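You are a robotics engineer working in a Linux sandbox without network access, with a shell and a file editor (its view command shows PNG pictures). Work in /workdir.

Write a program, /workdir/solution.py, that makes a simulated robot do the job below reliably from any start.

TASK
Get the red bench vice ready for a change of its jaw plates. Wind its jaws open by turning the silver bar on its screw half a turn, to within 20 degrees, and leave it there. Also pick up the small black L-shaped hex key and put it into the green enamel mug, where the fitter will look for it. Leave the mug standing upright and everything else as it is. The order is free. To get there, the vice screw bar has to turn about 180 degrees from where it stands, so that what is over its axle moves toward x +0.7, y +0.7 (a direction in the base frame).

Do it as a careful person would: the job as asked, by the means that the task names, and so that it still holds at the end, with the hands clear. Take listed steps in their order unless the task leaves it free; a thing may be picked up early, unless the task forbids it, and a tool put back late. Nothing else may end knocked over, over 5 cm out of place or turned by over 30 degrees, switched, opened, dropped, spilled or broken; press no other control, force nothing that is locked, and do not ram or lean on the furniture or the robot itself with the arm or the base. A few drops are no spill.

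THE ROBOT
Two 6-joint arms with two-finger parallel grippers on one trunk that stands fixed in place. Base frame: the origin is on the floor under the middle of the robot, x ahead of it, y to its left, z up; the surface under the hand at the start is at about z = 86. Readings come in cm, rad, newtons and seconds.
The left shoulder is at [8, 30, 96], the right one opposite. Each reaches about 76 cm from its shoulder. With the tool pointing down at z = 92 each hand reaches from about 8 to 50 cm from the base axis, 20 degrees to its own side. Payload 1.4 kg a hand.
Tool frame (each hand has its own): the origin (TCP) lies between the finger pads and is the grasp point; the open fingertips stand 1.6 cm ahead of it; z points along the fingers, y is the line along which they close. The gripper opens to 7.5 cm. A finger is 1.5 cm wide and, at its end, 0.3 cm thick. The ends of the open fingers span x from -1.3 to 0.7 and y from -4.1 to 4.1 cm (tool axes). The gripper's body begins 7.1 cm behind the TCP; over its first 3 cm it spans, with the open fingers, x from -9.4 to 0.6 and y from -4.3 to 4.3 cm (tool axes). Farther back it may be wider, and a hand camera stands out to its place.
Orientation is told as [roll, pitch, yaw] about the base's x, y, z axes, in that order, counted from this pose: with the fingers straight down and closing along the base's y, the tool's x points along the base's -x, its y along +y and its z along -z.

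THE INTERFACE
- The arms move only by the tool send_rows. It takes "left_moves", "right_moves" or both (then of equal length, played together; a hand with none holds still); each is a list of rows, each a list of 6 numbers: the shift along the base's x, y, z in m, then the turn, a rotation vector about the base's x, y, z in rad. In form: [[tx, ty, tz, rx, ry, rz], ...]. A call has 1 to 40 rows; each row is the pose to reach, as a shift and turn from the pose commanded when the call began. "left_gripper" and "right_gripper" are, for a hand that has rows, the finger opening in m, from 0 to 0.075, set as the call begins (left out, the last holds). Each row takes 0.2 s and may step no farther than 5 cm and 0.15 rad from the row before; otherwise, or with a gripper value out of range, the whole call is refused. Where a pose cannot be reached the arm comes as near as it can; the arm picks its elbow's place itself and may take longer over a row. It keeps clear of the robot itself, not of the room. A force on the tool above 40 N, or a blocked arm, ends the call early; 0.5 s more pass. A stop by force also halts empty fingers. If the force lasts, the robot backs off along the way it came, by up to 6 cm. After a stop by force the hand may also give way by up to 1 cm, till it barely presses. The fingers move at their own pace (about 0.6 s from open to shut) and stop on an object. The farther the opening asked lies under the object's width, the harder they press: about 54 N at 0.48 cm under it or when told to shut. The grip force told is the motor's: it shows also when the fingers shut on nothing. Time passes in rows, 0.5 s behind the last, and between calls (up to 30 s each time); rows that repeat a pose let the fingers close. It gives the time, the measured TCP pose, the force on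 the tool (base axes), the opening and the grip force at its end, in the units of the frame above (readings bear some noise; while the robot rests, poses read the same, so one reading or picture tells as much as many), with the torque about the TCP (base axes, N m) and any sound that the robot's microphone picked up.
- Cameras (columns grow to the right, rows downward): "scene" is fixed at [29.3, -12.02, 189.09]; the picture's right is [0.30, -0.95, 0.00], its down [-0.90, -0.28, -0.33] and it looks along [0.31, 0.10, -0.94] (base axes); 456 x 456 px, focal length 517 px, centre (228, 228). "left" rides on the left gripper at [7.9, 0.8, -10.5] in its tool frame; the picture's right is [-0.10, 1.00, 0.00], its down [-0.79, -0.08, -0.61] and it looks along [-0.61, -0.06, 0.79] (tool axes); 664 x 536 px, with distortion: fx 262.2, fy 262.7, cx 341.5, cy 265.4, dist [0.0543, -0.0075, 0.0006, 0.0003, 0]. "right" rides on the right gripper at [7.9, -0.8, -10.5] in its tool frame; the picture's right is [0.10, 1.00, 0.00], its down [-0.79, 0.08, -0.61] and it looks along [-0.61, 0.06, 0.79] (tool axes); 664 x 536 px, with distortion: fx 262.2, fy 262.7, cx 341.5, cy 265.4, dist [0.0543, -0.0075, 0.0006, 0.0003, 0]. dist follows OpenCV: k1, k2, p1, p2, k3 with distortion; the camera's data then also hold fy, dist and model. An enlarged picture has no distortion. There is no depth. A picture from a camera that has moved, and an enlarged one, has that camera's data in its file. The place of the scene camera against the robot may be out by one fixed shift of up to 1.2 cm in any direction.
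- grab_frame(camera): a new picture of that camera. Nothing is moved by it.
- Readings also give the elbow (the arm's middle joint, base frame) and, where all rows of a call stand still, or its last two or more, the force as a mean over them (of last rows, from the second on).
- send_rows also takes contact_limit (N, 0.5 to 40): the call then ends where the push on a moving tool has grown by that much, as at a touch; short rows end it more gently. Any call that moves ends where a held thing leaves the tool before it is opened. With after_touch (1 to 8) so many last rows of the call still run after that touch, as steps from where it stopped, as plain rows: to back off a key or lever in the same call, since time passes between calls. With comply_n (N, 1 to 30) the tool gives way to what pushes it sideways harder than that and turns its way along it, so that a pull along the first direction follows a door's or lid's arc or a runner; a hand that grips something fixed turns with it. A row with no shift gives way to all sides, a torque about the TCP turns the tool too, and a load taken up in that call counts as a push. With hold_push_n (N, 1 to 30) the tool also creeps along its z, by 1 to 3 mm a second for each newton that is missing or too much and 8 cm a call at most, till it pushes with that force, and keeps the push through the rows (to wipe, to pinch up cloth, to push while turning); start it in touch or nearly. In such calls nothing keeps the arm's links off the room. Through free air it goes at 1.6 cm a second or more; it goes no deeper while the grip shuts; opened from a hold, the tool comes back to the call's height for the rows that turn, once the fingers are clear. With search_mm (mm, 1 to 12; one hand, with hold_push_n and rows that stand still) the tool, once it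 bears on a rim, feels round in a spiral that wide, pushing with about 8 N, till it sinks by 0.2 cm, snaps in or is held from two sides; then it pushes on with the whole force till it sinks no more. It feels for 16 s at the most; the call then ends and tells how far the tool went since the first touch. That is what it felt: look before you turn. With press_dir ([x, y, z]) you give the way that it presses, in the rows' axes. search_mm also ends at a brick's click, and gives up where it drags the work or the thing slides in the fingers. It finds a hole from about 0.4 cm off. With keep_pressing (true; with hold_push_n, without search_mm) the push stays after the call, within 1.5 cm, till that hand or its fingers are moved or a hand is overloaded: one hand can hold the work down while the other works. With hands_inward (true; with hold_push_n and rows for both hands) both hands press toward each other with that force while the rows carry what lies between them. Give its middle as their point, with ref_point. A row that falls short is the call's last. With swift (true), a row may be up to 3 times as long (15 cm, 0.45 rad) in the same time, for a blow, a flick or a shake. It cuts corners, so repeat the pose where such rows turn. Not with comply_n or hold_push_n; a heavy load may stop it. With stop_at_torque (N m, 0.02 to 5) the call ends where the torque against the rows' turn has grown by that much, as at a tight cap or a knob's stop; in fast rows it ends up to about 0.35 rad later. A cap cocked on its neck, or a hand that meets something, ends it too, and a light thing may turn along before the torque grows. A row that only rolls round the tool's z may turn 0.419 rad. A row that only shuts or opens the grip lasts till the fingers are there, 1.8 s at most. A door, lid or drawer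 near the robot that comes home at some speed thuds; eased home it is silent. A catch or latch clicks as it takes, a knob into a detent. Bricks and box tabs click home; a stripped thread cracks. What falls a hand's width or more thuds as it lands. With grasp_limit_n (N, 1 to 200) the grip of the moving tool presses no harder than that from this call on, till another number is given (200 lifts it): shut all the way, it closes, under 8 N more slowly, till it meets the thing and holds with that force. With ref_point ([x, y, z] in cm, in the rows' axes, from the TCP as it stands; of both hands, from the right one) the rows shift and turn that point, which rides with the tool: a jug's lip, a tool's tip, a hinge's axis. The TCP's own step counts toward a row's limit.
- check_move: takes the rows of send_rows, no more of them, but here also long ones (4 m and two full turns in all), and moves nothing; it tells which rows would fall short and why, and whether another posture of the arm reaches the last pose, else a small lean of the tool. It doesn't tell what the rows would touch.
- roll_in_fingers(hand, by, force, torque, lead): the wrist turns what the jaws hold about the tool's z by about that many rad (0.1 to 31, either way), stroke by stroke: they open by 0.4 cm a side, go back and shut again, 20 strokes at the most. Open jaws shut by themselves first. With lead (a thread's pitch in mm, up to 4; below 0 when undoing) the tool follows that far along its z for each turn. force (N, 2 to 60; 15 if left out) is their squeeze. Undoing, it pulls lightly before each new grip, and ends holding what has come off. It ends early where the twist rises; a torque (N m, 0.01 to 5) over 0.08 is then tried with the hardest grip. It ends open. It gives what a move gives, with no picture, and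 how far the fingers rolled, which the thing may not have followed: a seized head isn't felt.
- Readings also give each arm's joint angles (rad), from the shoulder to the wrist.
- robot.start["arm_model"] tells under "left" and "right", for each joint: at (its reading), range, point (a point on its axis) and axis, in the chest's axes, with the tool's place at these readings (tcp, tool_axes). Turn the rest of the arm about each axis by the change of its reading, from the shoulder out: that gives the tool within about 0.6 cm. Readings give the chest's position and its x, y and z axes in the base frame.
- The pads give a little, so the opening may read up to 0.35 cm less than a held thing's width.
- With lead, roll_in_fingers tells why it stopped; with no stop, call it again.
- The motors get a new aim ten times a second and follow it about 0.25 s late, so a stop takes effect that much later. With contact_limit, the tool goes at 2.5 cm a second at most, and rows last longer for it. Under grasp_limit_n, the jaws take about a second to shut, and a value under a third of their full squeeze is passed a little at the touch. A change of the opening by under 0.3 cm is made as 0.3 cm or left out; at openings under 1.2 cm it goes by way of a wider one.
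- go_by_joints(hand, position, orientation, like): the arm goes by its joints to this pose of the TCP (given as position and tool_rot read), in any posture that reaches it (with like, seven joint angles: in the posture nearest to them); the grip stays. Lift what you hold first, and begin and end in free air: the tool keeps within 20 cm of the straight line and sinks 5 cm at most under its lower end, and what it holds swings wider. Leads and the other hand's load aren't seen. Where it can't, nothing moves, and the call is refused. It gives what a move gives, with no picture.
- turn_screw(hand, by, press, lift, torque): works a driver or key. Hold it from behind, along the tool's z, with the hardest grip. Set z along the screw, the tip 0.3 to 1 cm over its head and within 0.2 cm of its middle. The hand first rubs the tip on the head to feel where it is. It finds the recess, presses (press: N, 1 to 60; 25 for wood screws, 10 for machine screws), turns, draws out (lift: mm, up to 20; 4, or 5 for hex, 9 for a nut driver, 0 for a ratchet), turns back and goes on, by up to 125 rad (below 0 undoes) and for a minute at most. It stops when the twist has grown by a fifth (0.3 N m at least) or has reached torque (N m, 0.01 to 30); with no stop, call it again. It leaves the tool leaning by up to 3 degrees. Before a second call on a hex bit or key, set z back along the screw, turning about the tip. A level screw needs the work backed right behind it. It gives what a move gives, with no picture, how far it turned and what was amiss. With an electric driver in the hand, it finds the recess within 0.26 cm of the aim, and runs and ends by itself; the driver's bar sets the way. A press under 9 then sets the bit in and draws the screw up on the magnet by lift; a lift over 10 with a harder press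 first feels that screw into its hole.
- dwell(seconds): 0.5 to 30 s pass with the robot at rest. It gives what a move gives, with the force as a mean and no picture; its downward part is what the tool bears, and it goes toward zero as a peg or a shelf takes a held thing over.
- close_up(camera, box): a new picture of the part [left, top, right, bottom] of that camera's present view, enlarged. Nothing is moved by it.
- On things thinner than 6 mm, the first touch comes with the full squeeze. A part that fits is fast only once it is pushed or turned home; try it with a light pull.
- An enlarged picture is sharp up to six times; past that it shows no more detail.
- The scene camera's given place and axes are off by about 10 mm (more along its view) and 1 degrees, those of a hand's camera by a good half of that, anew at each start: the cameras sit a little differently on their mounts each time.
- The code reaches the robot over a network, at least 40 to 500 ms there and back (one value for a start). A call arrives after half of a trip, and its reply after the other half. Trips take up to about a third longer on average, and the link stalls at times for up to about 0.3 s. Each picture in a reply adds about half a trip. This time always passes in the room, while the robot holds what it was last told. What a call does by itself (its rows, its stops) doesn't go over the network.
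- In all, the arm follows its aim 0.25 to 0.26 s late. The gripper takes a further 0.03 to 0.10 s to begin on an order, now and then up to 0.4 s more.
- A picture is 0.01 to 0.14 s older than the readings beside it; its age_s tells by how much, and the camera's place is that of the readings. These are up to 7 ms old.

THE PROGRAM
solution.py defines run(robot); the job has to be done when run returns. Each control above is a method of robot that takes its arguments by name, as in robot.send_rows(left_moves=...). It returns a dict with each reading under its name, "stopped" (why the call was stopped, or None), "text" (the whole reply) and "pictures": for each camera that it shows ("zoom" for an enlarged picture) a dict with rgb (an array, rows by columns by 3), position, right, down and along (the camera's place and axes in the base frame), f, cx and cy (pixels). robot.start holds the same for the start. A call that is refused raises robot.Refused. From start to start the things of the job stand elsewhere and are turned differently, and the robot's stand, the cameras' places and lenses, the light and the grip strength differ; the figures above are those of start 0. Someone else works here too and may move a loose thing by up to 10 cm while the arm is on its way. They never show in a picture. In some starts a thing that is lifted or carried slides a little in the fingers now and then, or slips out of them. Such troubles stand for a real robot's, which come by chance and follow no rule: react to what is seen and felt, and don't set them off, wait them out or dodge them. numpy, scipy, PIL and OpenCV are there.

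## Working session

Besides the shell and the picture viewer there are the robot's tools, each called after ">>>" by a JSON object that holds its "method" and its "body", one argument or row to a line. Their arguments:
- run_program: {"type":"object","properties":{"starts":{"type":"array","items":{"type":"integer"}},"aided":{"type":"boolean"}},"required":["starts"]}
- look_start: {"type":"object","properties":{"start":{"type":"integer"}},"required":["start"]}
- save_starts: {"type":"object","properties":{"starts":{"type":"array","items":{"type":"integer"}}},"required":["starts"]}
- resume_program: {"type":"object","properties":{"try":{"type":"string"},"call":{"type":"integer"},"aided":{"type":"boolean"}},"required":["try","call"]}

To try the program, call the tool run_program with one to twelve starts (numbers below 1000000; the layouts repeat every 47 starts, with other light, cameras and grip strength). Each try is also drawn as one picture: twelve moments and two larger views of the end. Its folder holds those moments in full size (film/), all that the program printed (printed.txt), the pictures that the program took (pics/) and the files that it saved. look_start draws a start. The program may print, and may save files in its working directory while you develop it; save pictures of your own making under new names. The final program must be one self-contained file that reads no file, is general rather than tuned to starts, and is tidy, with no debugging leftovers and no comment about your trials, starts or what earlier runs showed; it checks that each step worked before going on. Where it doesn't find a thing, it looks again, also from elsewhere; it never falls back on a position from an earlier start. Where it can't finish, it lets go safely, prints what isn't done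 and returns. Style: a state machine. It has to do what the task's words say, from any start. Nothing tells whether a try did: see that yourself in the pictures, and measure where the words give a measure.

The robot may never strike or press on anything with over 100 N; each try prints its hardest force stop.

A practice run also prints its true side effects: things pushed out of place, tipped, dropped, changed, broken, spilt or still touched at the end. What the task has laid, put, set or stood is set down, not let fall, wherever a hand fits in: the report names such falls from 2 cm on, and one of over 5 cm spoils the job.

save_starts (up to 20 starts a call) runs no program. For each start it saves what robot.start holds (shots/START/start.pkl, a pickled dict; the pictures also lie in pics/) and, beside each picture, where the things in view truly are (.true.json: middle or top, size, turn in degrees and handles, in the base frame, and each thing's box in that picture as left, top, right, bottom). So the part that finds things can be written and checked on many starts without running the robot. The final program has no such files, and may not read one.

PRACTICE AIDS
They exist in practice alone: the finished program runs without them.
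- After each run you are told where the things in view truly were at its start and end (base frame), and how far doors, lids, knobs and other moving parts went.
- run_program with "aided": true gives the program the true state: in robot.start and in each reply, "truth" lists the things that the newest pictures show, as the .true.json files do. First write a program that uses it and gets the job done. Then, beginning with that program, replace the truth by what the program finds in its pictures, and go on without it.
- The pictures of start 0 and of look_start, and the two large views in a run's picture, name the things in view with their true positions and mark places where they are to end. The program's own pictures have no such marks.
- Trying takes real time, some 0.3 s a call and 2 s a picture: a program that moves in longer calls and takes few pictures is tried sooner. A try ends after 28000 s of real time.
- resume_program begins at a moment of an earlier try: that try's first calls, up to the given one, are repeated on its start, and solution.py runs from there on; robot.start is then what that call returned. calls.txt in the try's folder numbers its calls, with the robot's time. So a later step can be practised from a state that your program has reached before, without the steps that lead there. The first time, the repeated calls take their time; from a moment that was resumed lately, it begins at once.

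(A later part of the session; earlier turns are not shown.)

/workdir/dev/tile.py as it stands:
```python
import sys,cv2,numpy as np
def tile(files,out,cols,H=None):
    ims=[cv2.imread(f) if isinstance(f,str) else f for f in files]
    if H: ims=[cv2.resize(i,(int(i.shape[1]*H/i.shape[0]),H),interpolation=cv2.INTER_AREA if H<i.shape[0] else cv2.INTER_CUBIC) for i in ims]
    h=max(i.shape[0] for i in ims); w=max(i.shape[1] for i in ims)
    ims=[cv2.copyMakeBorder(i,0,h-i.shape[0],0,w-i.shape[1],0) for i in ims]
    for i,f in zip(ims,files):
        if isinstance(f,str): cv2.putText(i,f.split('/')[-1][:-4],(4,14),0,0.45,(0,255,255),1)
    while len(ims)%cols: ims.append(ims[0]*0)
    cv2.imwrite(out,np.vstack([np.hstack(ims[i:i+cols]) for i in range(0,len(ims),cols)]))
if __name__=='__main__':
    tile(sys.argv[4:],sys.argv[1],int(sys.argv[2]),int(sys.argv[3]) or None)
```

View /workdir/runs/017_start0/film.png

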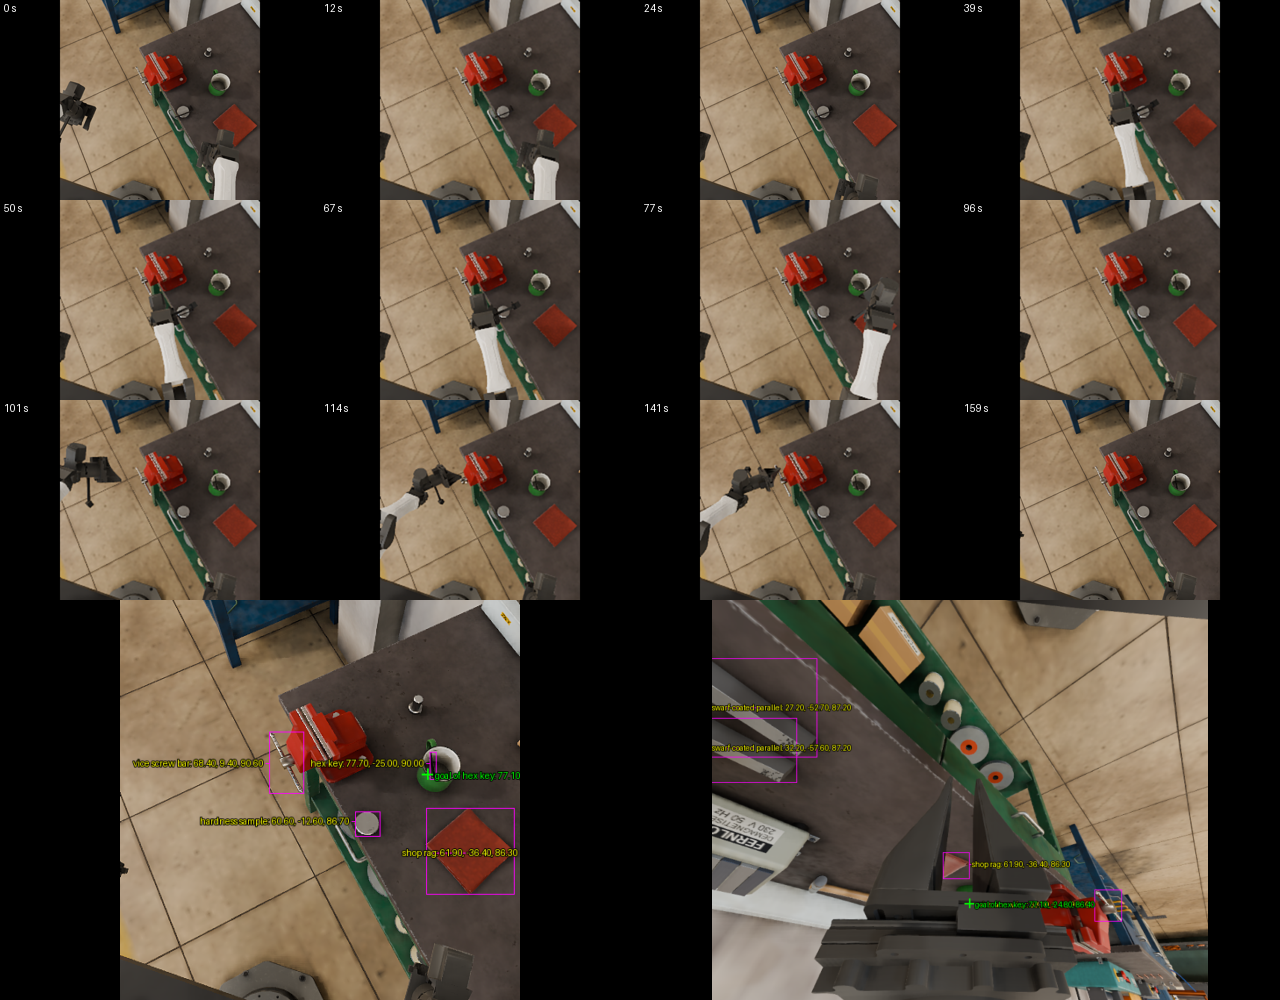

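>>> {"method": "run_program", "body": {
  "starts": [1,2,3,4,6,48],
  "aided": true
}}

```text
start 1: the program ran to its end; ended at 173 s after 116 calls; force stops 0; side effects: hex key was dragged, not carried; picture: runs/018_start1/film.png
truly, at the start (base frame, cm): vice screw bar middle [50.0, -13.0, 90.6], turned to 0.0 degrees (shut 0.0, open 200.0); hex key middle [64.1, 4.0, 87.0], turned 84.0 degrees; mug top [52.5, 28.4, 86.4], turned -63.0 degrees; hardened punch middle [43.2, 30.0, 88.5], turned 90.0 degrees; enamel mug middle [53.2, 27.1, 90.0], turned -63.0 degrees; vice jaw middle [50.0, -5.5, 93.0], slid to 0.0 (shut 0.0, open 8.0); hardness sample middle [64.2, 4.0, 86.7], turned 90.0 degrees
truly, at the end (base frame, cm): vice screw bar middle [50.0, -13.3, 90.6], turned to 176.1 degrees (shut 0.0, open 200.0); hex key middle [66.7, 4.0, 86.2], turned 46.0 degrees; mug top [52.5, 28.4, 86.4], turned -63.0 degrees; hardened punch middle [43.2, 30.0, 88.5], turned 90.0 degrees; enamel mug middle [53.2, 27.1, 90.0], turned -63.0 degrees; vice jaw middle [50.0, -5.8, 93.0], slid to 0.29 (shut 0.0, open 8.0)
truly, parts that move: vice screw bar turns from 0 (shut) to 200 (open) degrees: 0 at the start, 0 to 176.1 on the way, 176.1 at the end; vice jaw slides from 0 (shut) to 80 (open) mm: 0 at the start, 0 to 2.9 on the way, 2.9 at the end; drills drawer slides from 0 (shut) to 416 (open) mm: 0 at the start, 0 to 0 on the way, 0 at the end
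APPROACH_KEY: the key is not where it was seen before
GRASP_KEY: the key is not in the fingers
APPROACH_KEY: the key is out of reach
APPROACH_KEY: the key is out of reach
APPROACH_KEY: the key is out of reach
APPROACH_KEY: the key is out of reach
APPROACH_KEY: the key is out of reach
APPROACH_KEY: the key is out of reach
APPROACH_KEY: the key is out of reach
APPROACH_KEY: the key is out of reach
Not done: the hex key is not in the mug.

start 2: the program ran to its end; ended at 480 s after 282 calls; force stops 0; side effects: none; picture: runs/018_start2/film.png
truly, at the start (base frame, cm): vice screw bar middle [43.8, -15.5, 90.6], turned to 0.0 degrees (shut 0.0, open 200.0); hex key middle [47.7, -35.7, 87.0], turned -51.0 degrees; mug top [66.8, -41.3, 86.4], turned 180.0 degrees; hardness sample middle [47.7, -35.8, 86.7], turned -45.0 degrees; vice jaw middle [49.1, -20.8, 93.0], slid to 0.0 (shut 0.0, open 8.0); drills drawer middle [47.2, -47.2, 73.1], slid to 0.0 (shut 0.0, open 41.6); shop rag middle [37.1, -61.2, 86.3], its own corners [[27.3, -63.2, 86.1], [27.7, -63.6, 86.3], [27.9, -63.4, 86.4], [27.8, -62.8, 86.6]], 27% lying open; enamel mug middle [65.3, -41.3, 90.0], turned 180.0 degrees
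truly, at the end (base frame, cm): vice screw bar middle [43.6, -15.3, 90.6], turned to 182.2 degrees (shut 0.0, open 200.0); hex key middle [66.1, -41.9, 90.3], turned 19.0 degrees; mug top [66.7, -41.3, 86.4], turned 180.0 degrees; vice jaw middle [48.9, -20.6, 93.0], slid to 0.3 (shut 0.0, open 8.0); hardness sample middle [47.7, -35.8, 86.7], turned -45.0 degrees; shop rag middle [37.1, -61.2, 86.3], its own corners [[27.3, -63.2, 86.1], [27.7, -63.6, 86.3], [27.9, -63.4, 86.4], [27.8, -62.8, 86.6]], 27% lying open; drills drawer middle [47.2, -47.2, 73.1], slid to 0.0 (shut 0.0, open 41.6); enamel mug middle [65.2, -41.3, 90.0], turned 180.0 degrees
truly, parts that move: vice screw bar turns from 0 (shut) to 200 (open) degrees: 0 at the start, 0 to 182.2 on the way, 182.2 at the end; vice jaw slides from 0 (shut) to 80 (open) mm: 0 at the start, 0 to 3 on the way, 3 at the end; drills drawer slides from 0 (shut) to 416 (open) mm: 0 at the start, 0 to 0 on the way, 0 at the end
GRASP_KEY: the key is not where it was seen before
GRASP_KEY: the key is not where it was seen before
GRASP_KEY: the key is not where it was seen before
GRASP_KEY: the key is not where it was seen before
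GRASP_KEY: the key is not where it was seen before
GRASP_KEY: the key is not where it was seen before
GRASP_KEY: the key is not where it was seen before
GRASP_KEY: the key is not where it was seen before
Done: the key is in the mug and the bar has turned 183 degrees.

start 3: the program ran to its end; ended at 242 s after 155 calls; force stops 0; side effects: none; picture: runs/018_start3/film.png
truly, at the start (base frame, cm): vice screw bar middle [52.0, 5.0, 90.6], turned to 0.0 degrees (shut 0.0, open 200.0); hex key middle [65.2, -15.9, 87.0], turned -6.0 degrees; mug top [79.2, -13.7, 86.4], turned -52.0 degrees; hardness sample middle [65.2, -16.0, 86.7], turned 0.0 degrees; vice jaw middle [59.5, 5.0, 93.0], slid to 0.0 (shut 0.0, open 8.0); shop rag middle [79.5, -32.0, 86.3], its own corners [[74.0, -40.4, 86.1], [74.6, -40.4, 86.3], [74.6, -40.1, 86.4], [74.1, -39.7, 86.6]], 27% lying open; enamel mug middle [80.1, -14.9, 90.0], turned -52.0 degrees; drills drawer middle [76.8, -15.0, 73.1], slid to 0.0 (shut 0.0, open 41.6)
truly, at the end (base frame, cm): vice screw bar middle [51.7, 5.0, 90.6], turned to 179.8 degrees (shut 0.0, open 200.0); hex key middle [77.6, -12.7, 90.9], turned -16.0 degrees; mug top [79.2, -13.7, 86.4], turned -52.0 degrees; vice jaw middle [59.2, 5.0, 93.0], slid to 0.3 (shut 0.0, open 8.0); hardness sample middle [65.2, -16.0, 86.7], turned 0.0 degrees
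truly, parts that move: vice screw bar turns from 0 (shut) to 200 (open) degrees: 0 at the start, 0 to 179.8 on the way, 179.8 at the end; vice jaw slides from 0 (shut) to 80 (open) mm: 0 at the start, 0 to 3 on the way, 3 at the end; drills drawer slides from 0 (shut) to 416 (open) mm: 0 at the start, 0 to 0 on the way, 0 at the end
APPROACH_KEY: the key is out of reach
APPROACH_KEY: the key is out of reach
APPROACH_KEY: the key is out of reach
APPROACH_KEY: the key is out of reach
APPROACH_KEY: the key is out of reach
APPROACH_KEY: the key is out of reach
APPROACH_KEY: the key is out of reach
APPROACH_KEY: the key is out of reach
APPROACH_KEY: the key is out of reach
APPROACH_KEY: the key is out of reach
Not done: the hex key is not in the mug.

start 4: the program ran to its end; ended at 196 s after 109 calls; force stops 0; side effects: none; picture: runs/018_start4/film.png
truly, at the start (base frame, cm): vice screw bar middle [68.6, 9.2, 90.6], turned to 0.0 degrees (shut 0.0, open 200.0); hex key middle [59.9, -11.7, 87.0], turned -51.0 degrees; mug top [81.1, -20.6, 86.4], turned 86.0 degrees; shop rag middle [61.9, -36.4, 86.3], its own corners [[52.0, -38.5, 86.1], [52.5, -38.9, 86.3], [52.6, -38.6, 86.4], [52.6, -38.0, 86.6]], 27% lying open; swarf-coated parallel middle [27.2, -52.7, 87.2], turned -139.0 degrees; hardness sample middle [59.8, -11.7, 86.7], turned -45.0 degrees; swarf-coated parallel middle [32.2, -57.6, 87.2], turned -131.0 degrees; drills drawer middle [72.0, -22.5, 73.1], slid to 0.0 (shut 0.0, open 41.6); enamel mug middle [81.2, -19.1, 90.0], turned 86.0 degrees; vice jaw middle [73.9, 3.9, 93.0], slid to 0.0 (shut 0.0, open 8.0); clamps drawer middle [26.0, -68.4, 73.1], slid to 0.0 (shut 0.0, open 41.6)
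truly, at the end (base frame, cm): vice screw bar middle [68.4, 9.4, 90.6], turned to 183.1 degrees (shut 0.0, open 200.0); hex key middle [80.3, -19.3, 91.0], turned -4.0 degrees; mug top [81.0, -20.6, 86.4], turned 86.0 degrees; swarf-coated parallel middle [27.2, -52.7, 87.2], turned -139.0 degrees; swarf-coated parallel middle [32.2, -57.6, 87.2], turned -131.0 degrees; shop rag middle [61.9, -36.4, 86.3], its own corners [[52.0, -38.5, 86.1], [52.5, -38.9, 86.3], [52.6, -38.6, 86.4], [52.6, -38.0, 86.6]], 27% lying open; hardness sample middle [59.8, -11.7, 86.7], turned -45.0 degrees
truly, parts that move: vice screw bar turns from 0 (shut) to 200 (open) degrees: 0 at the start, 0 to 183.1 on the way, 183.1 at the end; drills drawer slides from 0 (shut) to 416 (open) mm: 0 at the start, 0 to 0 on the way, 0 at the end; vice jaw slides from 0 (shut) to 80 (open) mm: 0 at the start, 0 to 3.1 on the way, 3.1 at the end; clamps drawer slides from 0 (shut) to 416 (open) mm: 0 at the start, 0 to 0 on the way, 0 at the end
Done: the key is in the mug and the bar has turned 185 degrees.

start 6: the program ran to its end; ended at 261 s after 137 calls; force stops 0; side effects: hex key was dragged, not carried; picture: runs/018_start6/film.png
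truly, at the start (base frame, cm): vice screw bar middle [52.0, 15.0, 90.6], turned to 0.0 degrees (shut 0.0, open 200.0); hex key middle [61.1, -5.9, 87.0], turned -6.0 degrees; mug top [79.2, 7.3, 86.4], turned -3.0 degrees; vice jaw middle [59.5, 15.0, 93.0], slid to 0.0 (shut 0.0, open 8.0); hardness sample middle [61.1, -6.0, 86.7], turned 0.0 degrees; swarf-coated parallel middle [66.5, -58.0, 87.2], turned -94.0 degrees; shop rag middle [79.5, -22.0, 86.3], its own corners [[74.0, -30.4, 86.1], [74.6, -30.4, 86.3], [74.6, -30.1, 86.4], [74.1, -29.7, 86.6]], 27% lying open; swarf-coated parallel middle [73.5, -58.0, 87.2], turned -86.0 degrees
truly, at the end (base frame, cm): vice screw bar middle [51.7, 15.0, 90.6], turned to 176.0 degrees (shut 0.0, open 200.0); hex key middle [64.9, 1.1, 86.2], turned 33.0 degrees; mug top [79.2, 7.3, 86.4], turned -3.0 degrees; vice jaw middle [59.2, 15.0, 93.0], slid to 0.29 (shut 0.0, open 8.0)
truly, parts that move: vice screw bar turns from 0 (shut) to 200 (open) degrees: 0 at the start, 0 to 176 on the way, 176 at the end; vice jaw slides from 0 (shut) to 80 (open) mm: 0 at the start, 0 to 2.9 on the way, 2.9 at the end; drills drawer slides from 0 (shut) to 416 (open) mm: 0 at the start, 0 to 0 on the way, 0 at the end
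GRASP_KEY: the key is not in the fingers
GRASP_KEY: the key is not in the fingers
APPROACH_KEY: the key is out of reach
APPROACH_KEY: the key is out of reach
APPROACH_KEY: the key is out of reach
APPROACH_KEY: the key is out of reach
APPROACH_KEY: the key is out of reach
APPROACH_KEY: the key is out of reach
APPROACH_KEY: the key is out of reach
APPROACH_KEY: the key is out of reach
Not done: the hex key is not in the mug.

start 48: the program ran to its end; ended at 458 s after 269 calls; force stops 0; side effects: hex key was dragged, not carried; picture: runs/018_start48/film.png
truly, at the start (base frame, cm): vice screw bar middle [50.0, -13.0, 90.6], turned to 0.0 degrees (shut 0.0, open 200.0); hex key middle [64.1, 4.0, 87.0], turned 84.0 degrees; mug top [52.5, 28.4, 86.4], turned -63.0 degrees; hardened punch middle [43.2, 30.0, 88.5], turned 90.0 degrees; enamel mug middle [53.2, 27.1, 90.0], turned -63.0 degrees; vice jaw middle [50.0, -5.5, 93.0], slid to 0.0 (shut 0.0, open 8.0); hardness sample middle [64.2, 4.0, 86.7], turned 90.0 degrees
truly, at the end (base frame, cm): vice screw bar middle [50.0, -13.3, 90.6], turned to 182.8 degrees (shut 0.0, open 200.0); hex key middle [69.8, 2.4, 86.2], turned 106.0 degrees; mug top [52.5, 28.4, 86.4], turned -63.0 degrees; hardened punch middle [43.2, 30.0, 88.5], turned 90.0 degrees; enamel mug middle [53.2, 27.1, 90.0], turned -63.0 degrees; vice jaw middle [50.0, -5.8, 93.0], slid to 0.3 (shut 0.0, open 8.0)
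truly, parts that move: vice screw bar turns from 0 (shut) to 200 (open) degrees: 0 at the start, 0 to 182.8 on the way, 182.8 at the end; vice jaw slides from 0 (shut) to 80 (open) mm: 0 at the start, 0 to 3 on the way, 3 at the end; drills drawer slides from 0 (shut) to 416 (open) mm: 0 at the start, 0 to 0 on the way, 0 at the end
APPROACH_KEY: the key is not where it was seen before
GRASP_KEY: the key is not in the fingers
APPROACH_KEY: the key is not where it was seen before
GRASP_KEY: the key is not in the fingers
GRASP_KEY: the key is not in the fingers
GRASP_KEY: the key is not in the fingers
APPROACH_KEY: the key is not where it was seen before
GRASP_KEY: the key is not where it was seen before
GRASP_KEY: the key is not in the fingers
GRASP_KEY: the key is not in the fingers
Not done: the hex key is not in the mug.
```

```bash
cd /workdir/runs && for s in 1 3 6; do echo == $s; awk '/WATCH_BAR/{exit} {print}' 018_start$s/log.txt | cut -c1-170 | head -48; done
```

```text
== 1
PREPARE t0 call 0
   fit 1 calibrate q [0.9] sh [0.52] s 0.64 d [ 0.02 -0.08  0.11] [ 0.1 -0.3 -0.5] prior 0.3
   fit 2 calibrate q [0.88] sh [0.54] s 0.63 d [0.38 0.06 1.01] [ 0.1  0.1 -0.1] prior 0.3
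SURVEY t25 call 14
   inmug 3 0.31 [52.96 29.53 86.  ]
   findkey 4 5 0.85 [66.25  8.95 87.67] yaw 82
   findkey 5 2 0.86 [66.26  8.95 87.67] yaw 82
APPROACH_KEY t25 call 19
   fit 6 sight q [-0.05  0.84] sh [1. 1.] s 0.30 d [-0.51 -0.92  0.93] [-3.2 -4.4 -0.6] prior 2.0
!! APPROACH_KEY: the key is not where it was seen before
   grasp left at [-0.   2.1 -0. ] leg in tool [-0.97  0.    0.26] y.z 0.00 open 2.2 bite 0.60 cost 2.5
   arm l shift [0. 0. 0.] twist [0. 0. 0.] scene [0. 0. 0.] w 2.18 cpu 2
RECOVER t36 call 22
   arm l shift [0. 0. 0.] twist [0. 0. 0.] scene [0. 0. 0.] w 2.18 cpu 0
SURVEY t36 call 22
   inmug 7 0.30 [52.97 29.53 86.  ]
   findkey 8 5 0.51 [70.2   9.88 86.27] yaw 21
   findkey 9 2 0.50 [70.28  9.87 86.27] yaw 19
   findkey 10 15 0.91 [70.85  9.57 86.27] yaw 106
   findkey 11 2 0.81 [70.42  9.82 86.27] yaw 106
APPROACH_KEY t41 call 30
   fit 12 sight q [0.89 0.8 ] sh [1. 1.] s 0.84 d [-0.11 -1.25  0.89] [-3.1 -2.4  0.4] prior 2.0
   grasp left at [0.  2.1 0. ] leg in tool [-0.71  0.    0.71] y.z 0.00 open 3.4 bite 0.25 cost 5.3
   arm l shift [ 0.    0.   -0.83] twist [ 3.1  2.4 -0.4] scene [-0.09 -1.3   0.  ] w 3.38 cpu 1
APPROACH_KEY t54 call 33
   fit 13 sight q [0.88 0.85] sh [1. 1.] s 0.86 d [0.04 0.1  0.19] [-0.2 -0.1 -0.1] prior 0.5
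   grasp left at [ 0.   2.1 -0. ] leg in tool [-0.71  0.    0.71] y.z 0.00 open 3.4 bite 0.25 cost 5.5
   arm l shift [ 0.    0.   -1.02] twist [ 3.3  2.5 -0.3] scene [-0.05 -1.2   0.  ] w 3.38 cpu 2
GRASP_KEY t58 call 36
   fit 14 sight q [0.89 0.81] sh [1. 1.] s 0.86 d [0.03 0.11 0.  ] [-0.1 -0.1 -0.4] prior 0.4
   fit 15 sight q [0.88 0.66] sh [0.95 1.  ] s 0.77 d [0.07 0.16 0.19] [-0.1  0.2 -0.6] prior 0.4
!! GRASP_KEY: the key is not in the fingers
   arm l shift [-0.1  -0.27 -1.19] twist [3.5 2.4 0.7] scene [-0.05 -1.2   0.  ] w 0.00 cpu 1
RECOVER t79 call 56
   arm l shift [-0.1  -0.27 -1.19] twist [3.5 2.4 0.7] scene [-0.05 -1.2   0.  ] w 0.00 cpu 0
SURVEY t80 call 57
   inmug 16 0.32 [52.92 28.33 86.  ]
   findkey 17 5 0.78 [71.13  5.64 86.27] yaw 46
   findkey 18 2 0.77 [71.13  5.65 86.27] yaw 46
APPROACH_KEY t84 call 62
!! APPROACH_KEY: the key is out of reach
   arm l shift [-0.1  -0.27 -1.19] twist [3.5 2.4 0.7] scene [-0.05 -1.2   0.  ] w 0.00 cpu 1
RECOVER t84 call 62
   arm l shift [-0.1  -0.27 -1.19] twist [3.5 2.4 0.7] scene [-0.05 -1.2   0.  ] w 0.00 cpu 0
SURVEY t84 call 62
   inmug 19 0.27 [52.92 28.34 86.  ]
   findkey 20 5 0.78 [71.13  5.64 86.27] yaw 46
   findkey 21 2 0.77 [71.13  5.64 86.27] yaw 46
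== 3
PREPARE t0 call 0
   fit 1 calibrate q [0.93] sh [0.51] s 0.66 d [ 0.26 -0.06  0.18] [-0.1 -0.1 -0.4] prior 0.3
   fit 2 calibrate q [0.9] sh [0.5] s 0.63 d [0.15 0.13 0.04] [-0.1  0.1  0.2] prior 0.3
SURVEY t26 call 14
   inmug 3 0.36 [ 78.72 -13.44  86.  ]
   findkey 4 5 0.81 [ 69.18 -17.47  87.67] yaw -6
   findkey 5 2 0.76 [ 69.18 -17.47  87.67] yaw -6
APPROACH_KEY t26 call 19
   fit 6 sight q [0.69 0.68] sh [1. 1.] s 0.68 d [0.19 0.23 0.2 ] [ 0.3 -0.7 -1.6] prior 2.0
   grasp right at [-8.1  0.  -0. ] leg in tool [-0.79  0.    0.61] y.z 0.00 open 2.2 bite 0.80 cost 0.3
   arm r shift [ 0.   0.  -0.2] twist [-0.3  0.7  1.6] scene [0.19 0.23 0.  ] w 2.20 cpu 4
APPROACH_KEY t40 call 22
   fit 7 sight q [0.75 0.69] sh [1. 1.] s 0.73 d [-0.04  0.02  0.  ] [ 0.1 -0.2  0. ] prior 0.3
   grasp right at [-8.1  0.  -0. ] leg in tool [-0.79  0.    0.61] y.z 0.00 open 2.2 bite 0.80 cost 0.3
   arm r shift [ 0.   0.  -0.2] twist [-0.4  0.9  1.6] scene [0.15 0.25 0.  ] w 2.20 cpu 7
GRASP_KEY t46 call 25
   fit 8 sight q [0.67 0.6 ] sh [1. 1.] s 0.63 d [ 0.12 -0.31  0.1 ] [-0.1  0.2 -0.1] prior 0.4
   fit 9 sight q [0.69 0.51] sh [0.85 0.83] s 0.56 d [ 0.08 -0.11 -0.14] [-0.3  0.3 -0. ] prior 0.4
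   fit 10 measure_hold q [0.5] sh [0.1] s 0.16 d [ 0.1  -0.01 -0.  ] [-0.8 -0.1 -0.9] prior 0.6
   arm r shift [-0.2   0.42 -0.16] twist [-0.   0.3  1.7] scene [0.15 0.25 0.  ] w 0.38 cpu 1
CARRY_KEY t73 call 46
   placing lift 2.4 cost 2.6
   fit 11 sight q [0.8  0.95] sh [1. 1.] s 0.85 d [-0.31  0.12 -0.34] [ 2.2 -2.  -0.1] prior 1.0
   fit 12 measure_hold q [0.43] sh [0.1] s 0.14 d [ 0.05 -0.   -0.  ] [-4.3 -1.5 -0.2] prior 0.6
   arm r shift [0.   0.   0.17] twist [-2.2  2.4  1.8] scene [ 0.03 -0.06  0.  ] w 0.38 cpu 1
INSERT_KEY t83 call 52
   placing lift 2.4 cost 2.6
   fit 13 measure_hold q [0.29] sh [0.1] s 0.09 d [0. 0. 0.] [ 0.  -0.9  0. ] prior 0.6
   arm r shift [0.   0.   0.17] twist [-2.2  2.4  1.8] scene [ 0.03 -0.06  0.  ] w 1.57 cpu 1
SURVEY t98 call 62
   inmug 14 0.35 [ 78.72 -13.51  86.  ]
   findkey 15 5 0.22 [ 69.28 -16.78  86.27] yaw -53
   findkey 16 15 0.79 [ 70.56 -25.88  86.27] yaw -167
   findkey 17 2 0.82 [ 70.58 -25.88  86.27] yaw -167
APPROACH_KEY t103 call 70
!! APPROACH_KEY: the key is out of reach
   arm r shift [0.   0.   0.17] twist [-2.2  2.4  1.8] scene [ 0.03 -0.06  0.  ] w 1.57 cpu 0
RECOVER t103 call 70
   arm r shift [0.   0.   0.17] twist [-2.2  2.4  1.8] scene [ 0.03 -0.06  0.  ] w 1.57 cpu 0
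SURVEY t103 call 70
   inmug 18 0.39 [ 78.66 -13.57  86.  ]
   findkey 19 5 0.22 [ 69.31 -16.63  86.27] yaw -50
   findkey 20 15 0.79 [ 70.56 -25.89  86.27] yaw -167
   findkey 21 2 0.77 [ 70.76 -25.83  86.27] yaw -167
APPROACH_KEY t103 call 76
!! APPROACH_KEY: the key is out of reach
   arm r shift [0.   0.   0.17] twist [-2.2  2.4  1.8] scene [ 0.03 -0.06  0.  ] w 1.57 cpu 0
RECOVER t103 call 76
== 6
PREPARE t0 call 0
   fit 1 calibrate q [0.89] sh [0.54] s 0.65 d [-0.3   0.03  0.88] [-0.  -0.1  0.1] prior 0.3
   fit 2 calibrate q [0.89] sh [0.45] s 0.58 d [ 0.12  0.22 -0.86] [-0.2  0.1  0. ] prior 0.3
SURVEY t26 call 14
   inmug 3 0.40 [79.11  5.45 86.  ]
   findkey 4 5 0.74 [65.27 -9.49 87.67] yaw -6
   findkey 5 2 0.66 [64.91 -9.43 87.67] yaw -6
APPROACH_KEY t26 call 19
   fit 6 sight q [0.76 0.84] sh [1. 1.] s 0.79 d [-0.16  1.34 -0.71] [-1.2 -2.   1.9] prior 2.0
   grasp left at [-8.1  0.  -0. ] leg in tool [ 0.87 -0.    0.5 ] y.z 0.34 open 3.4 bite 0.80 cost 2.5
   arm l shift [0.   0.   0.68] twist [ 1.2  2.  -1.9] scene [-0.14  1.36  0.  ] w 3.35 cpu 8
APPROACH_KEY t49 call 23
   fit 7 sight q [0.76 0.84] sh [1. 1.] s 0.79 d [-0.13  0.35  0.07] [-1.5 -1.7  0.2] prior 0.6
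   grasp left at [-8.1 -0.   0. ] leg in tool [ 0.79 -0.    0.61] y.z 0.34 open 3.4 bite 0.80 cost 2.6
   arm l shift [0.  0.  0.6] twist [ 2.7  3.7 -2. ] scene [-0.26  1.7   0.  ] w 3.35 cpu 12
GRASP_KEY t59 call 26
   fit 8 sight q [0.77 0.81] sh [1. 1.] s 0.79 d [-0.09 -0.07 -0.15] [-0.7 -0.2 -0.2] prior 0.4
   fit 9 sight q [0.84 0.84] sh [1. 1.] s 0.82 d [ 0.45  0.33 -0.13] [-0.5 -0.4  0.6] prior 0.4
!! GRASP_KEY: the key is not in the fingers
   arm l shift [-0.36 -0.26  0.87] twist [ 3.9  4.3 -2.4] scene [-0.26  1.7   0.  ] w 0.00 cpu 1
RECOVER t80 call 39
   arm l shift [-0.36 -0.26  0.87] twist [ 3.9  4.3 -2.4] scene [-0.26  1.7   0.  ] w 0.00 cpu 0
SURVEY t82 call 40
   inmug 10 0.42 [78.84  7.15 86.  ]
   findkey 11 5 0.70 [66.   -6.57 87.67] yaw -2
   findkey 12 2 0.81 [66.38 -6.57 87.67] yaw -2
APPROACH_KEY t89 call 46
   fit 13 sight q [0.79 0.82] sh [1.   0.97] s 0.79 d [-0.35 -0.14  0.16] [-1.3  1.  -0.1] prior 0.5
   grasp left at [-8.1  0.   0. ] leg in tool [ 0.79 -0.    0.61] y.z 0.34 open 3.4 bite 0.35 cost 3.3
   arm l shift [0.   0.   0.72] twist [ 5.2  3.4 -2.2] scene [-0.25  1.81  0.  ] w 3.38 cpu 7
GRASP_KEY t106 call 50
   fit 14 sight q [0.84 0.81] sh [1. 1.] s 0.82 d [0.13 0.27 0.17] [-0.2 -0.1  0.3] prior 0.3
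   fit 15 sight q [0.73 0.8 ] sh [1.   0.96] s 0.75 d [ 0.1  -0.03  0.11] [-0.2 -0.9  0.3] prior 0.4
!! GRASP_KEY: the key is not in the fingers
   arm l shift [-0.23 -0.24  0.78] twist [ 5.6  4.4 -2.9] scene [-0.25  1.81  0.  ] w 0.00 cpu 1
RECOVER t133 call 71
   arm l shift [-0.23 -0.24  0.78] twist [ 5.6  4.4 -2.9] scene [-0.25  1.81  0.  ] w 0.00 cpu 0
SURVEY t135 call 72
   inmug 16 0.42 [78.85  7.25 86.  ]
   findkey 17 5 0.56 [68.85  2.59 86.27] yaw 33
   findkey 18 2 0.75 [69.25  2.86 86.27] yaw 33
APPROACH_KEY t142 call 78
   fit 19 sight q [0.9 0.8] sh [1. 1.] s 0.85 d [ 0.75 -0.6   0.37] [-1.8  0.7 -0.1] prior 1.0
   arm l shift [0.   0.   0.41] twist [ 7.4  3.7 -2.7] scene [0.73 1.44 0.  ] w 3.38 cpu 3
APPROACH_KEY t155 call 81
!! APPROACH_KEY: the key is out of reach
   arm l shift [0.   0.   0.41] twist [ 7.4  3.7 -2.7] scene [0.73 1.44 0.  ] w 3.38 cpu 1
RECOVER t155 call 81
```

```bash
cd /workdir/runs && python3 ../dev/tile.py /tmp/a.jpg 3 420 018_start3/o0{10,11,13,14,16,17}.jpg; for s in 2 48; do echo == $s; awk '/WATCH_BAR/{exit} {print}' 018_start$s/log.txt | cut -c1-150 | grep -v "arm \|RECOVER\|SURVEY\|inmug" | head -60; done
```

```text
== 2
PREPARE t0 call 0
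   fit 1 calibrate q [0.84] sh [0.56] s 0.60 d [ 0.3  -0.61  0.79] [ 0.1  0.1 -0.2] prior 0.3
   fit 2 calibrate q [0.88] sh [0.41] s 0.53 d [ 0.23  0.08 -1.49] [-0.2  0.1 -0.3] prior 0.3
   findkey 4 5 0.85 [ 49.46 -39.92  87.67] yaw -53
   findkey 5 2 0.88 [ 49.47 -39.92  87.67] yaw -52
APPROACH_KEY t25 call 19
   fit 6 sight q [0.73 0.71] sh [1. 1.] s 0.72 d [-0.34 -0.24  0.5 ] [-0.6 -3.   1.2] prior 2.0
   grasp right at [-8.1 -0.   0. ] leg in tool [-0.71  0.    0.71] y.z 0.34 open 2.2 bite 0.80 cost 1.1
APPROACH_KEY t40 call 22
   fit 7 sight q [0.73 0.74] sh [1. 1.] s 0.73 d [-0.05  0.16 -0.04] [ 0.4 -0.4  0.5] prior 0.5
   grasp right at [-8.1  0.  -0. ] leg in tool [-0.71  0.    0.71] y.z 0.34 open 2.2 bite 0.80 cost 1.1
GRASP_KEY t48 call 25
   fit 8 sight q [0.5  0.73] sh [1. 1.] s 0.59 d [-0.08  0.08 -0.03] [-1.1 -0.3 -0.5] prior 0.4
   fit 9 sight q [0.41 0.67] sh [1.   0.92] s 0.51 d [ 0.11 -0.09 -0.  ] [ 0.4  0.  -0.6] prior 0.4
!! GRASP_KEY: the key is not where it was seen before
   findkey 11 5 0.85 [ 49.1  -39.99  87.67] yaw -53
   findkey 12 2 0.87 [ 49.11 -39.99  87.67] yaw -52
APPROACH_KEY t70 call 44
   fit 13 sight q [0.68 0.76] sh [1. 1.] s 0.71 d [-0.05  0.11 -0.09] [ 0.3 -0.3  0.1] prior 0.4
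   grasp right at [-8.1  0.  -0. ] leg in tool [-0.71 -0.    0.71] y.z 0.34 open 2.2 bite 0.80 cost 1.1
GRASP_KEY t83 call 47
   fit 14 sight q [0.48 0.73] sh [1. 1.] s 0.58 d [ 0.06 -0.   -0.05] [-0.9  0.1 -0.6] prior 0.4
   fit 15 sight q [0.38 0.69] sh [1.   0.91] s 0.49 d [ 0.14 -0.03  0.05] [-0.2 -0.1 -0.1] prior 0.4
!! GRASP_KEY: the key is not where it was seen before
   findkey 17 5 0.86 [ 48.97 -39.8   87.67] yaw -53
   findkey 18 2 0.87 [ 48.96 -39.8   87.67] yaw -53
APPROACH_KEY t106 call 65
   fit 19 sight q [0.66 0.77] sh [1. 1.] s 0.70 d [-0.01  0.02 -0.03] [ 0.5 -0.2  0.2] prior 0.4
   grasp right at [-8.1  0.  -0. ] leg in tool [-0.71 -0.    0.71] y.z 0.34 open 2.2 bite 0.80 cost 1.1
GRASP_KEY t119 call 68
   fit 20 sight q [0.49 0.74] sh [1. 1.] s 0.59 d [-0.03 -0.07  0.06] [-0.6  0.2  0. ] prior 0.4
   fit 21 sight q [0.35 0.69] sh [1.  0.9] s 0.47 d [0.26 0.07 0.02] [ 0.5 -0.  -0.5] prior 0.4
!! GRASP_KEY: the key is not where it was seen before
   findkey 23 5 0.85 [ 49.01 -39.78  87.67] yaw -53
   findkey 24 2 0.87 [ 49.   -39.79  87.67] yaw -53
APPROACH_KEY t142 call 87
   fit 25 sight q [0.63 0.77] sh [1. 1.] s 0.69 d [-0.01  0.15 -0.03] [ 0.6 -0.2 -0.1] prior 0.4
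   grasp right at [-8.1 -0.   0. ] leg in tool [-0.71 -0.    0.71] y.z 0.34 open 2.2 bite 0.80 cost 1.2
GRASP_KEY t156 call 90
   fit 26 sight q [0.48 0.74] sh [1. 1.] s 0.58 d [ 0.   -0.07  0.06] [-0.5  0.2  0.1] prior 0.4
   fit 27 sight q [0.37 0.68] sh [1.   0.87] s 0.48 d [ 0.17 -0.13 -0.07] [-0.1  0.1 -0.2] prior 0.4
!! GRASP_KEY: the key is not where it was seen before
   findkey 29 5 0.85 [ 48.96 -39.7   87.67] yaw -53
   findkey 30 2 0.87 [ 48.98 -39.7   87.67] yaw -52
APPROACH_KEY t179 call 109
   fit 31 sight q [0.68 0.74] sh [1. 1.] s 0.70 d [ 0.1   0.04 -0.05] [ 0.9 -0.  -0.4] prior 0.4
   grasp right at [-8.1  0.   0. ] leg in tool [-0.71  0.    0.71] y.z 0.34 open 2.2 bite 0.80 cost 1.1
GRASP_KEY t193 call 112
   fit 32 sight q [0.48 0.73] sh [1. 1.] s 0.58 d [-0.05 -0.04  0.07] [-0.8 -0.1 -0.2] prior 0.4
   fit 33 sight q [0.41 0.67] sh [1.   0.91] s 0.50 d [ 0.23 -0.03 -0.03] [ 0.2  0.  -0.1] prior 0.4
!! GRASP_KEY: the key is not where it was seen before
   findkey 35 5 0.86 [ 49.06 -39.74  87.67] yaw -53
   findkey 36 2 0.87 [ 49.07 -39.74  87.67] yaw -53
APPROACH_KEY t215 call 131
   fit 37 sight q [0.65 0.78] sh [1. 1.] s 0.70 d [-0.06  0.12 -0.08] [ 0.4 -0.2  0.3] prior 0.4
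   grasp right at [-8.1  0.  -0. ] leg in tool [-0.71 -0.    0.71] y.z 0.34 open 2.2 bite 0.80 cost 1.1
GRASP_KEY t229 call 134
   fit 38 sight q [0.48 0.74] sh [1. 1.] s 0.59 d [0.03 0.04 0.02] [-0.6  0.   0.2] prior 0.4
   fit 39 sight q [0.35 0.66] sh [1.   0.88] s 0.46 d [ 0.12 -0.23  0.07] [ 0.6  0.3 -0.6] prior 0.4
!! GRASP_KEY: the key is not where it was seen before
== 48
PREPARE t0 call 0
   fit 1 calibrate q [0.92] sh [0.5] s 0.65 d [-0.12  0.13 -0.1 ] [-0.1  0.1  0.2] prior 0.3
   fit 2 calibrate q [0.92] sh [0.44] s 0.59 d [ 0.02  0.07 -1.01] [-0.1 -0.2 -0.5] prior 0.3
   findkey 4 5 0.86 [67.05  8.09 87.67] yaw 82
   findkey 5 2 0.82 [67.01  8.13 87.67] yaw 83
APPROACH_KEY t28 call 19
   fit 6 sight q [0.05 0.59] sh [1. 1.] s 0.25 d [ 2.1  -2.05  1.37] [ 3.1  3.2 -1.6] prior 2.0
!! APPROACH_KEY: the key is not where it was seen before
   grasp left at [0.  2.1 0. ] leg in tool [-0.97 -0.    0.26] y.z 0.00 open 2.2 bite 0.60 cost 2.8
   findkey 8 5 0.56 [71.46  6.71 86.27] yaw 1
   findkey 9 2 0.58 [71.44  6.72 86.27] yaw 3
APPROACH_KEY t46 call 27
   fit 10 sight q [0.66 0.78] sh [1. 1.] s 0.68 d [-0.78  0.58  0.93] [-7.6 -0.1  1.9] prior 2.0
   grasp left at [-8.1  0.   0. ] leg in tool [-0.61 -0.    0.79] y.z -0.17 open 2.7 bite 0.80 cost 1.5
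APPROACH_KEY t58 call 30
   fit 11 sight q [0.59 0.73] sh [1. 1.] s 0.64 d [-0.17 -0.31 -0.12] [-0.4 -1.1 -0.7] prior 0.4
   grasp left at [-8.1  0.  -0. ] leg in tool [-0.61 -0.    0.79] y.z 0.00 open 2.7 bite 0.80 cost 1.3
GRASP_KEY t62 call 33
   fit 12 sight q [0.57 0.76] sh [1. 1.] s 0.65 d [-0.04 -0.   -0.15] [0.  0.1 0.2] prior 0.4
   fit 13 sight q [0.53 0.66] sh [0.71 0.93] s 0.52 d [ 0.11 -0.3   0.16] [-0.1  0.6  0.2] prior 0.4
!! GRASP_KEY: the key is not in the fingers
   findkey 15 5 0.58 [70.59  6.86 86.27] yaw 1
   findkey 16 2 0.52 [70.06  7.47 86.27] yaw 16
APPROACH_KEY t94 call 59
   fit 17 sight q [0.39 0.77] sh [1. 1.] s 0.54 d [-0.12  0.27 -0.09] [ 0.4 -0.7  0.2] prior 0.5
!! APPROACH_KEY: the key is not where it was seen before
   grasp left at [-6.5  0.   0. ] leg in tool [-0.5  -0.    0.87] y.z 0.00 open 3.4 bite 0.80 cost 1.9
   findkey 19 5 0.56 [70.56  6.89 86.27] yaw 0
   findkey 20 2 0.58 [70.51  6.9  86.27] yaw 3
APPROACH_KEY t111 call 67
   fit 21 sight q [0.62 0.76] sh [1. 1.] s 0.67 d [-0.11  0.33 -0.12] [-0.1  0.   1. ] prior 0.4
   grasp left at [-8.1  0.  -0. ] leg in tool [-0.61 -0.    0.79] y.z 0.00 open 2.7 bite 0.80 cost 1.4
GRASP_KEY t122 call 70
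   fit 22 sight q [0.61 0.75] sh [1. 1.] s 0.66 d [ 0.   -0.02 -0.05] [-0.2 -0.6 -0.1] prior 0.3
!! GRASP_KEY: the key is not in the fingers
   findkey 24 5 0.59 [70.52  6.91 86.27] yaw 2
   findkey 25 2 0.58 [70.46  6.94 86.27] yaw 2
APPROACH_KEY t146 call 89
   fit 26 sight q [0.65 0.76] sh [1. 1.] s 0.69 d [ 0.05 -0.01 -0.1 ] [ 0.2 -0.2 -0.5] prior 0.3
   grasp left at [-8.1 -0.   0. ] leg in tool [-0.61 -0.    0.79] y.z 0.00 open 2.7 bite 0.80 cost 1.2
GRASP_KEY t158 call 92
   fit 27 sight q [0.64 0.74] sh [1. 1.] s 0.68 d [ 0.08 -0.06  0.1 ] [-0.1  0.  -0.2] prior 0.3
!! GRASP_KEY: the key is not in the fingers
   findkey 29 5 0.59 [70.55  6.87 86.27] yaw 1
   findkey 30 2 0.57 [70.52  6.92 86.27] yaw 2
APPROACH_KEY t182 call 111
   fit 31 sight q [0.68 0.74] sh [1. 1.] s 0.70 d [-0.13  0.18 -0.03] [-0.3  0.2  0.4] prior 0.3
   grasp left at [-8.1 -0.  -0. ] leg in tool [-0.61 -0.    0.79] y.z 0.00 open 2.7 bite 0.80 cost 1.4
GRASP_KEY t194 call 114
   fit 32 sight q [0.63 0.73] sh [1. 1.] s 0.67 d [ 0.02 -0.08 -0.02] [ 0.1 -0.4 -0.5] prior 0.3
!! GRASP_KEY: the key is not in the fingers
   findkey 34 5 0.55 [70.49  7.05 86.27] yaw 1
   findkey 35 2 0.53 [70.04  7.61 86.27] yaw 15
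APPROACH_KEY t224 call 138
   fit 36 sight q [0.39 0.75] sh [1. 1.] s 0.53 d [-0.01 -0.06  0.07] [ 0.5 -0.2  0. ] prior 0.4
!! APPROACH_KEY: the key is not where it was seen before
   grasp left at [-6.5  0.  -0. ] leg in tool [-0.5   0.    0.87] y.z 0.00 open 3.4 bite 0.80 cost 1.9
   findkey 38 5 0.56 [70.54  6.97 86.27] yaw -0
   findkey 39 2 0.54 [70.04  7.61 86.27] yaw 15
APPROACH_KEY t241 call 146
```

View /tmp/a.jpg

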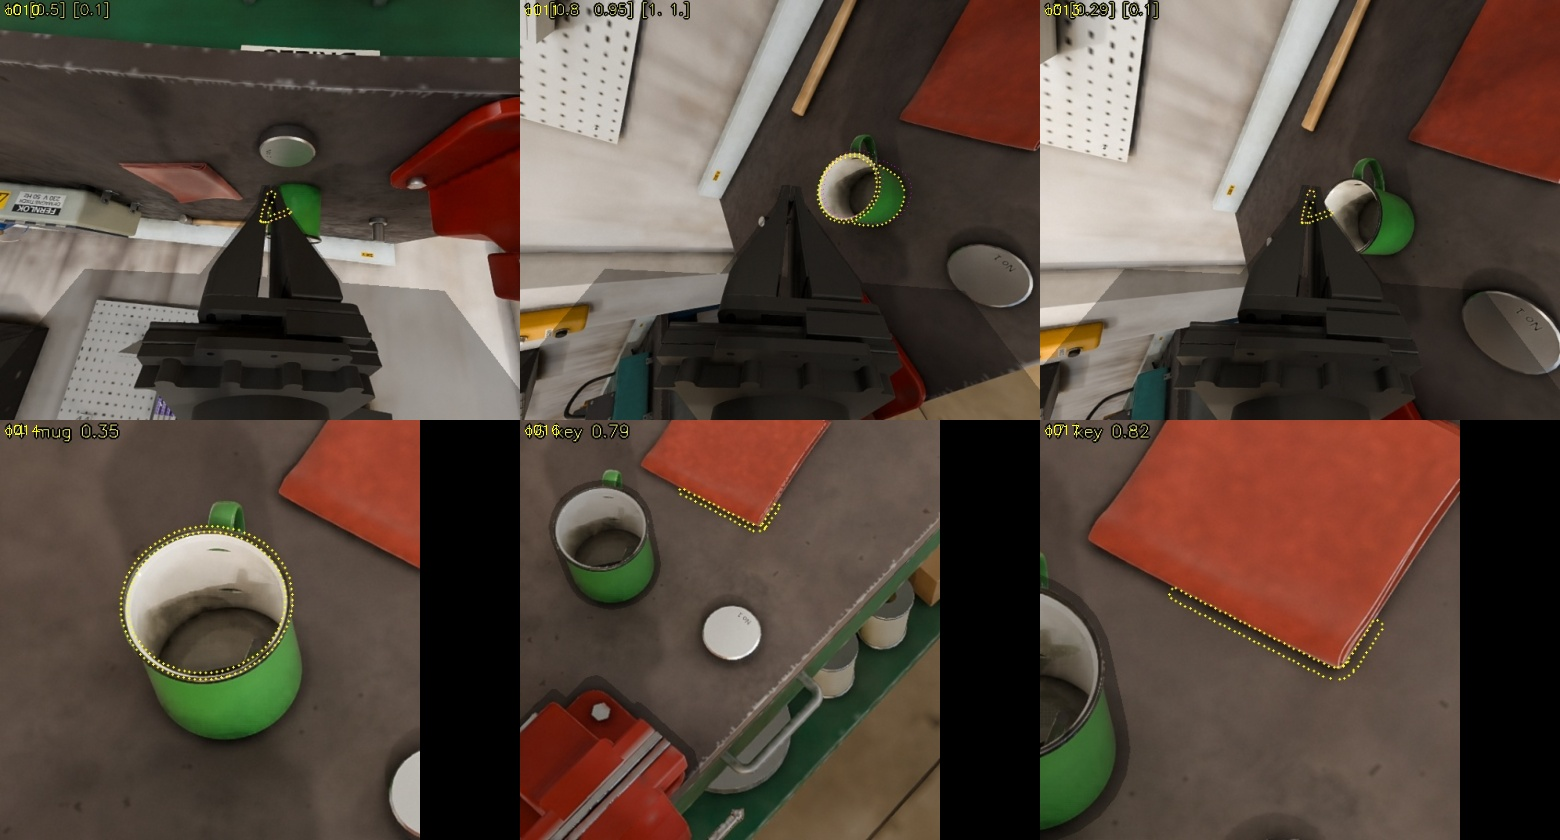

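```bash
cd /workdir/runs && python3 ../dev/tile.py /tmp/a.jpg 4 380 018_start48/o0{08,10,13}.jpg 018_start1/o0{11,15}.jpg 018_start6/o0{09,15}.jpg 018_start2/o009.jpg; sed -n '/^4[0-9] \|^5[0-6] /p' 018_start1/moves.txt;  sed -n '/^3[0-9] /p' 018_start6/moves.txt; ls 018_start6/film
```

```text
40 t62 l rows 2 last [ 0.2   0.2  -0.82] pos [65.79  8.65 92.78] F [-4.7  1.6 -1.3] w 3.38 
41 t64 l rows 2 last [0.16 0.21 0.23] pos [66.09  8.73 93.45] F [-6.4  2.  -0.8] w 3.38 
44 t66 l rows 4 last [ 0.52 -0.12 -3.54] pos [66.4   8.58 90.04] F [-6.2  2.  -0.8] w 3.38 
45 t67 l rows 2 last [ 0.62 -0.1   0.91] pos [67.15  8.4  90.8 ] F [ 2.  -0.6  1.8] w 3.38 
46 t68 l rows 2 last [-0.75  0.26  0.36] pos [66.45  8.67 89.98] F [ 7.7 -3.2  0. ] w 3.38 
47 t69 l rows 2 last [ 0.68 -0.2   0.33] pos [66.77  8.59 90.18] F [ 1.3 -0.5 -0.2] w 3.38 
50 t72 l rows 2 last [-0.08  0.2  -0.96] pos [67.    8.64 90.92] F [-5.   0.3  0.4] w 3.38 
51 t73 l rows 2 last [-0.15  0.22 -1.18] pos [66.86  8.79 90.07] F [-13.4   3.6  -1.2] w 3.38 
52 t74 l rows 2 last [ 0.75 -0.4  -0.37] pos [67.43  8.55 89.14] F [-6.4  2.2 -0.4] w 3.38 
53 t75 l rows 2 last [-0.29  0.1  -0.89] pos [67.47  8.53 88.85] F [ 1.7 -2.1  0.9] w 3.38 
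54 t76 l rows 2 last [-0.01  0.   -0.3 ] pos [67.48  8.51 88.8 ] F [-0.8 -1.   0.8] w 3.38 
55 t77 l rows 2 last [-0.01  0.   -0.3 ] pos [67.51  8.49 88.77] F [ 1.8 -1.2  3.9] w 3.38 
56 t79 l rows 4 last [0. 0. 0.] pos [68.08  8.42 89.66] F [-2.   1.6  2.5] w 0.00 
32 t72 l rows 4 last [ 0.74  0.4  -4.36] pos [54.95 -7.16 89.4 ] F [-0.5 -0.2  2.6] w 3.35 
35 t75 l rows 2 last [ 0.64  0.57 -0.36] pos [55.53 -6.51 88.69] F [-0.1 -1.4  0.5] w 3.35 
36 t76 l rows 2 last [-0.05 -0.84  1.1 ] pos [55.52 -6.92 89.09] F [-1.   1.6  0.2] w 3.35 
37 t77 l rows 2 last [ 0.01  0.87 -1.15] pos [55.61 -6.68 88.9 ] F [-0.2  0.   1.4] w 3.35 
38 t78 l rows 3 last [ 0.61 -0.55 -0.77] pos [55.95 -6.86 87.65] F [-3.7  4.5  0.5] w 3.35 
39 t80 l rows 4 last [0. 0. 0.] pos [56.09 -7.04 87.8 ] F [-1.1  1.6  0.3] w 0.00 
00_0s.png
01_18s.png
02_44s.png
03_66s.png
04_86s.png
05_111s.png
06_139s.png
07_163s.png
08_176s.png
09_194s.png
10_226s.png
11_261s.png
```

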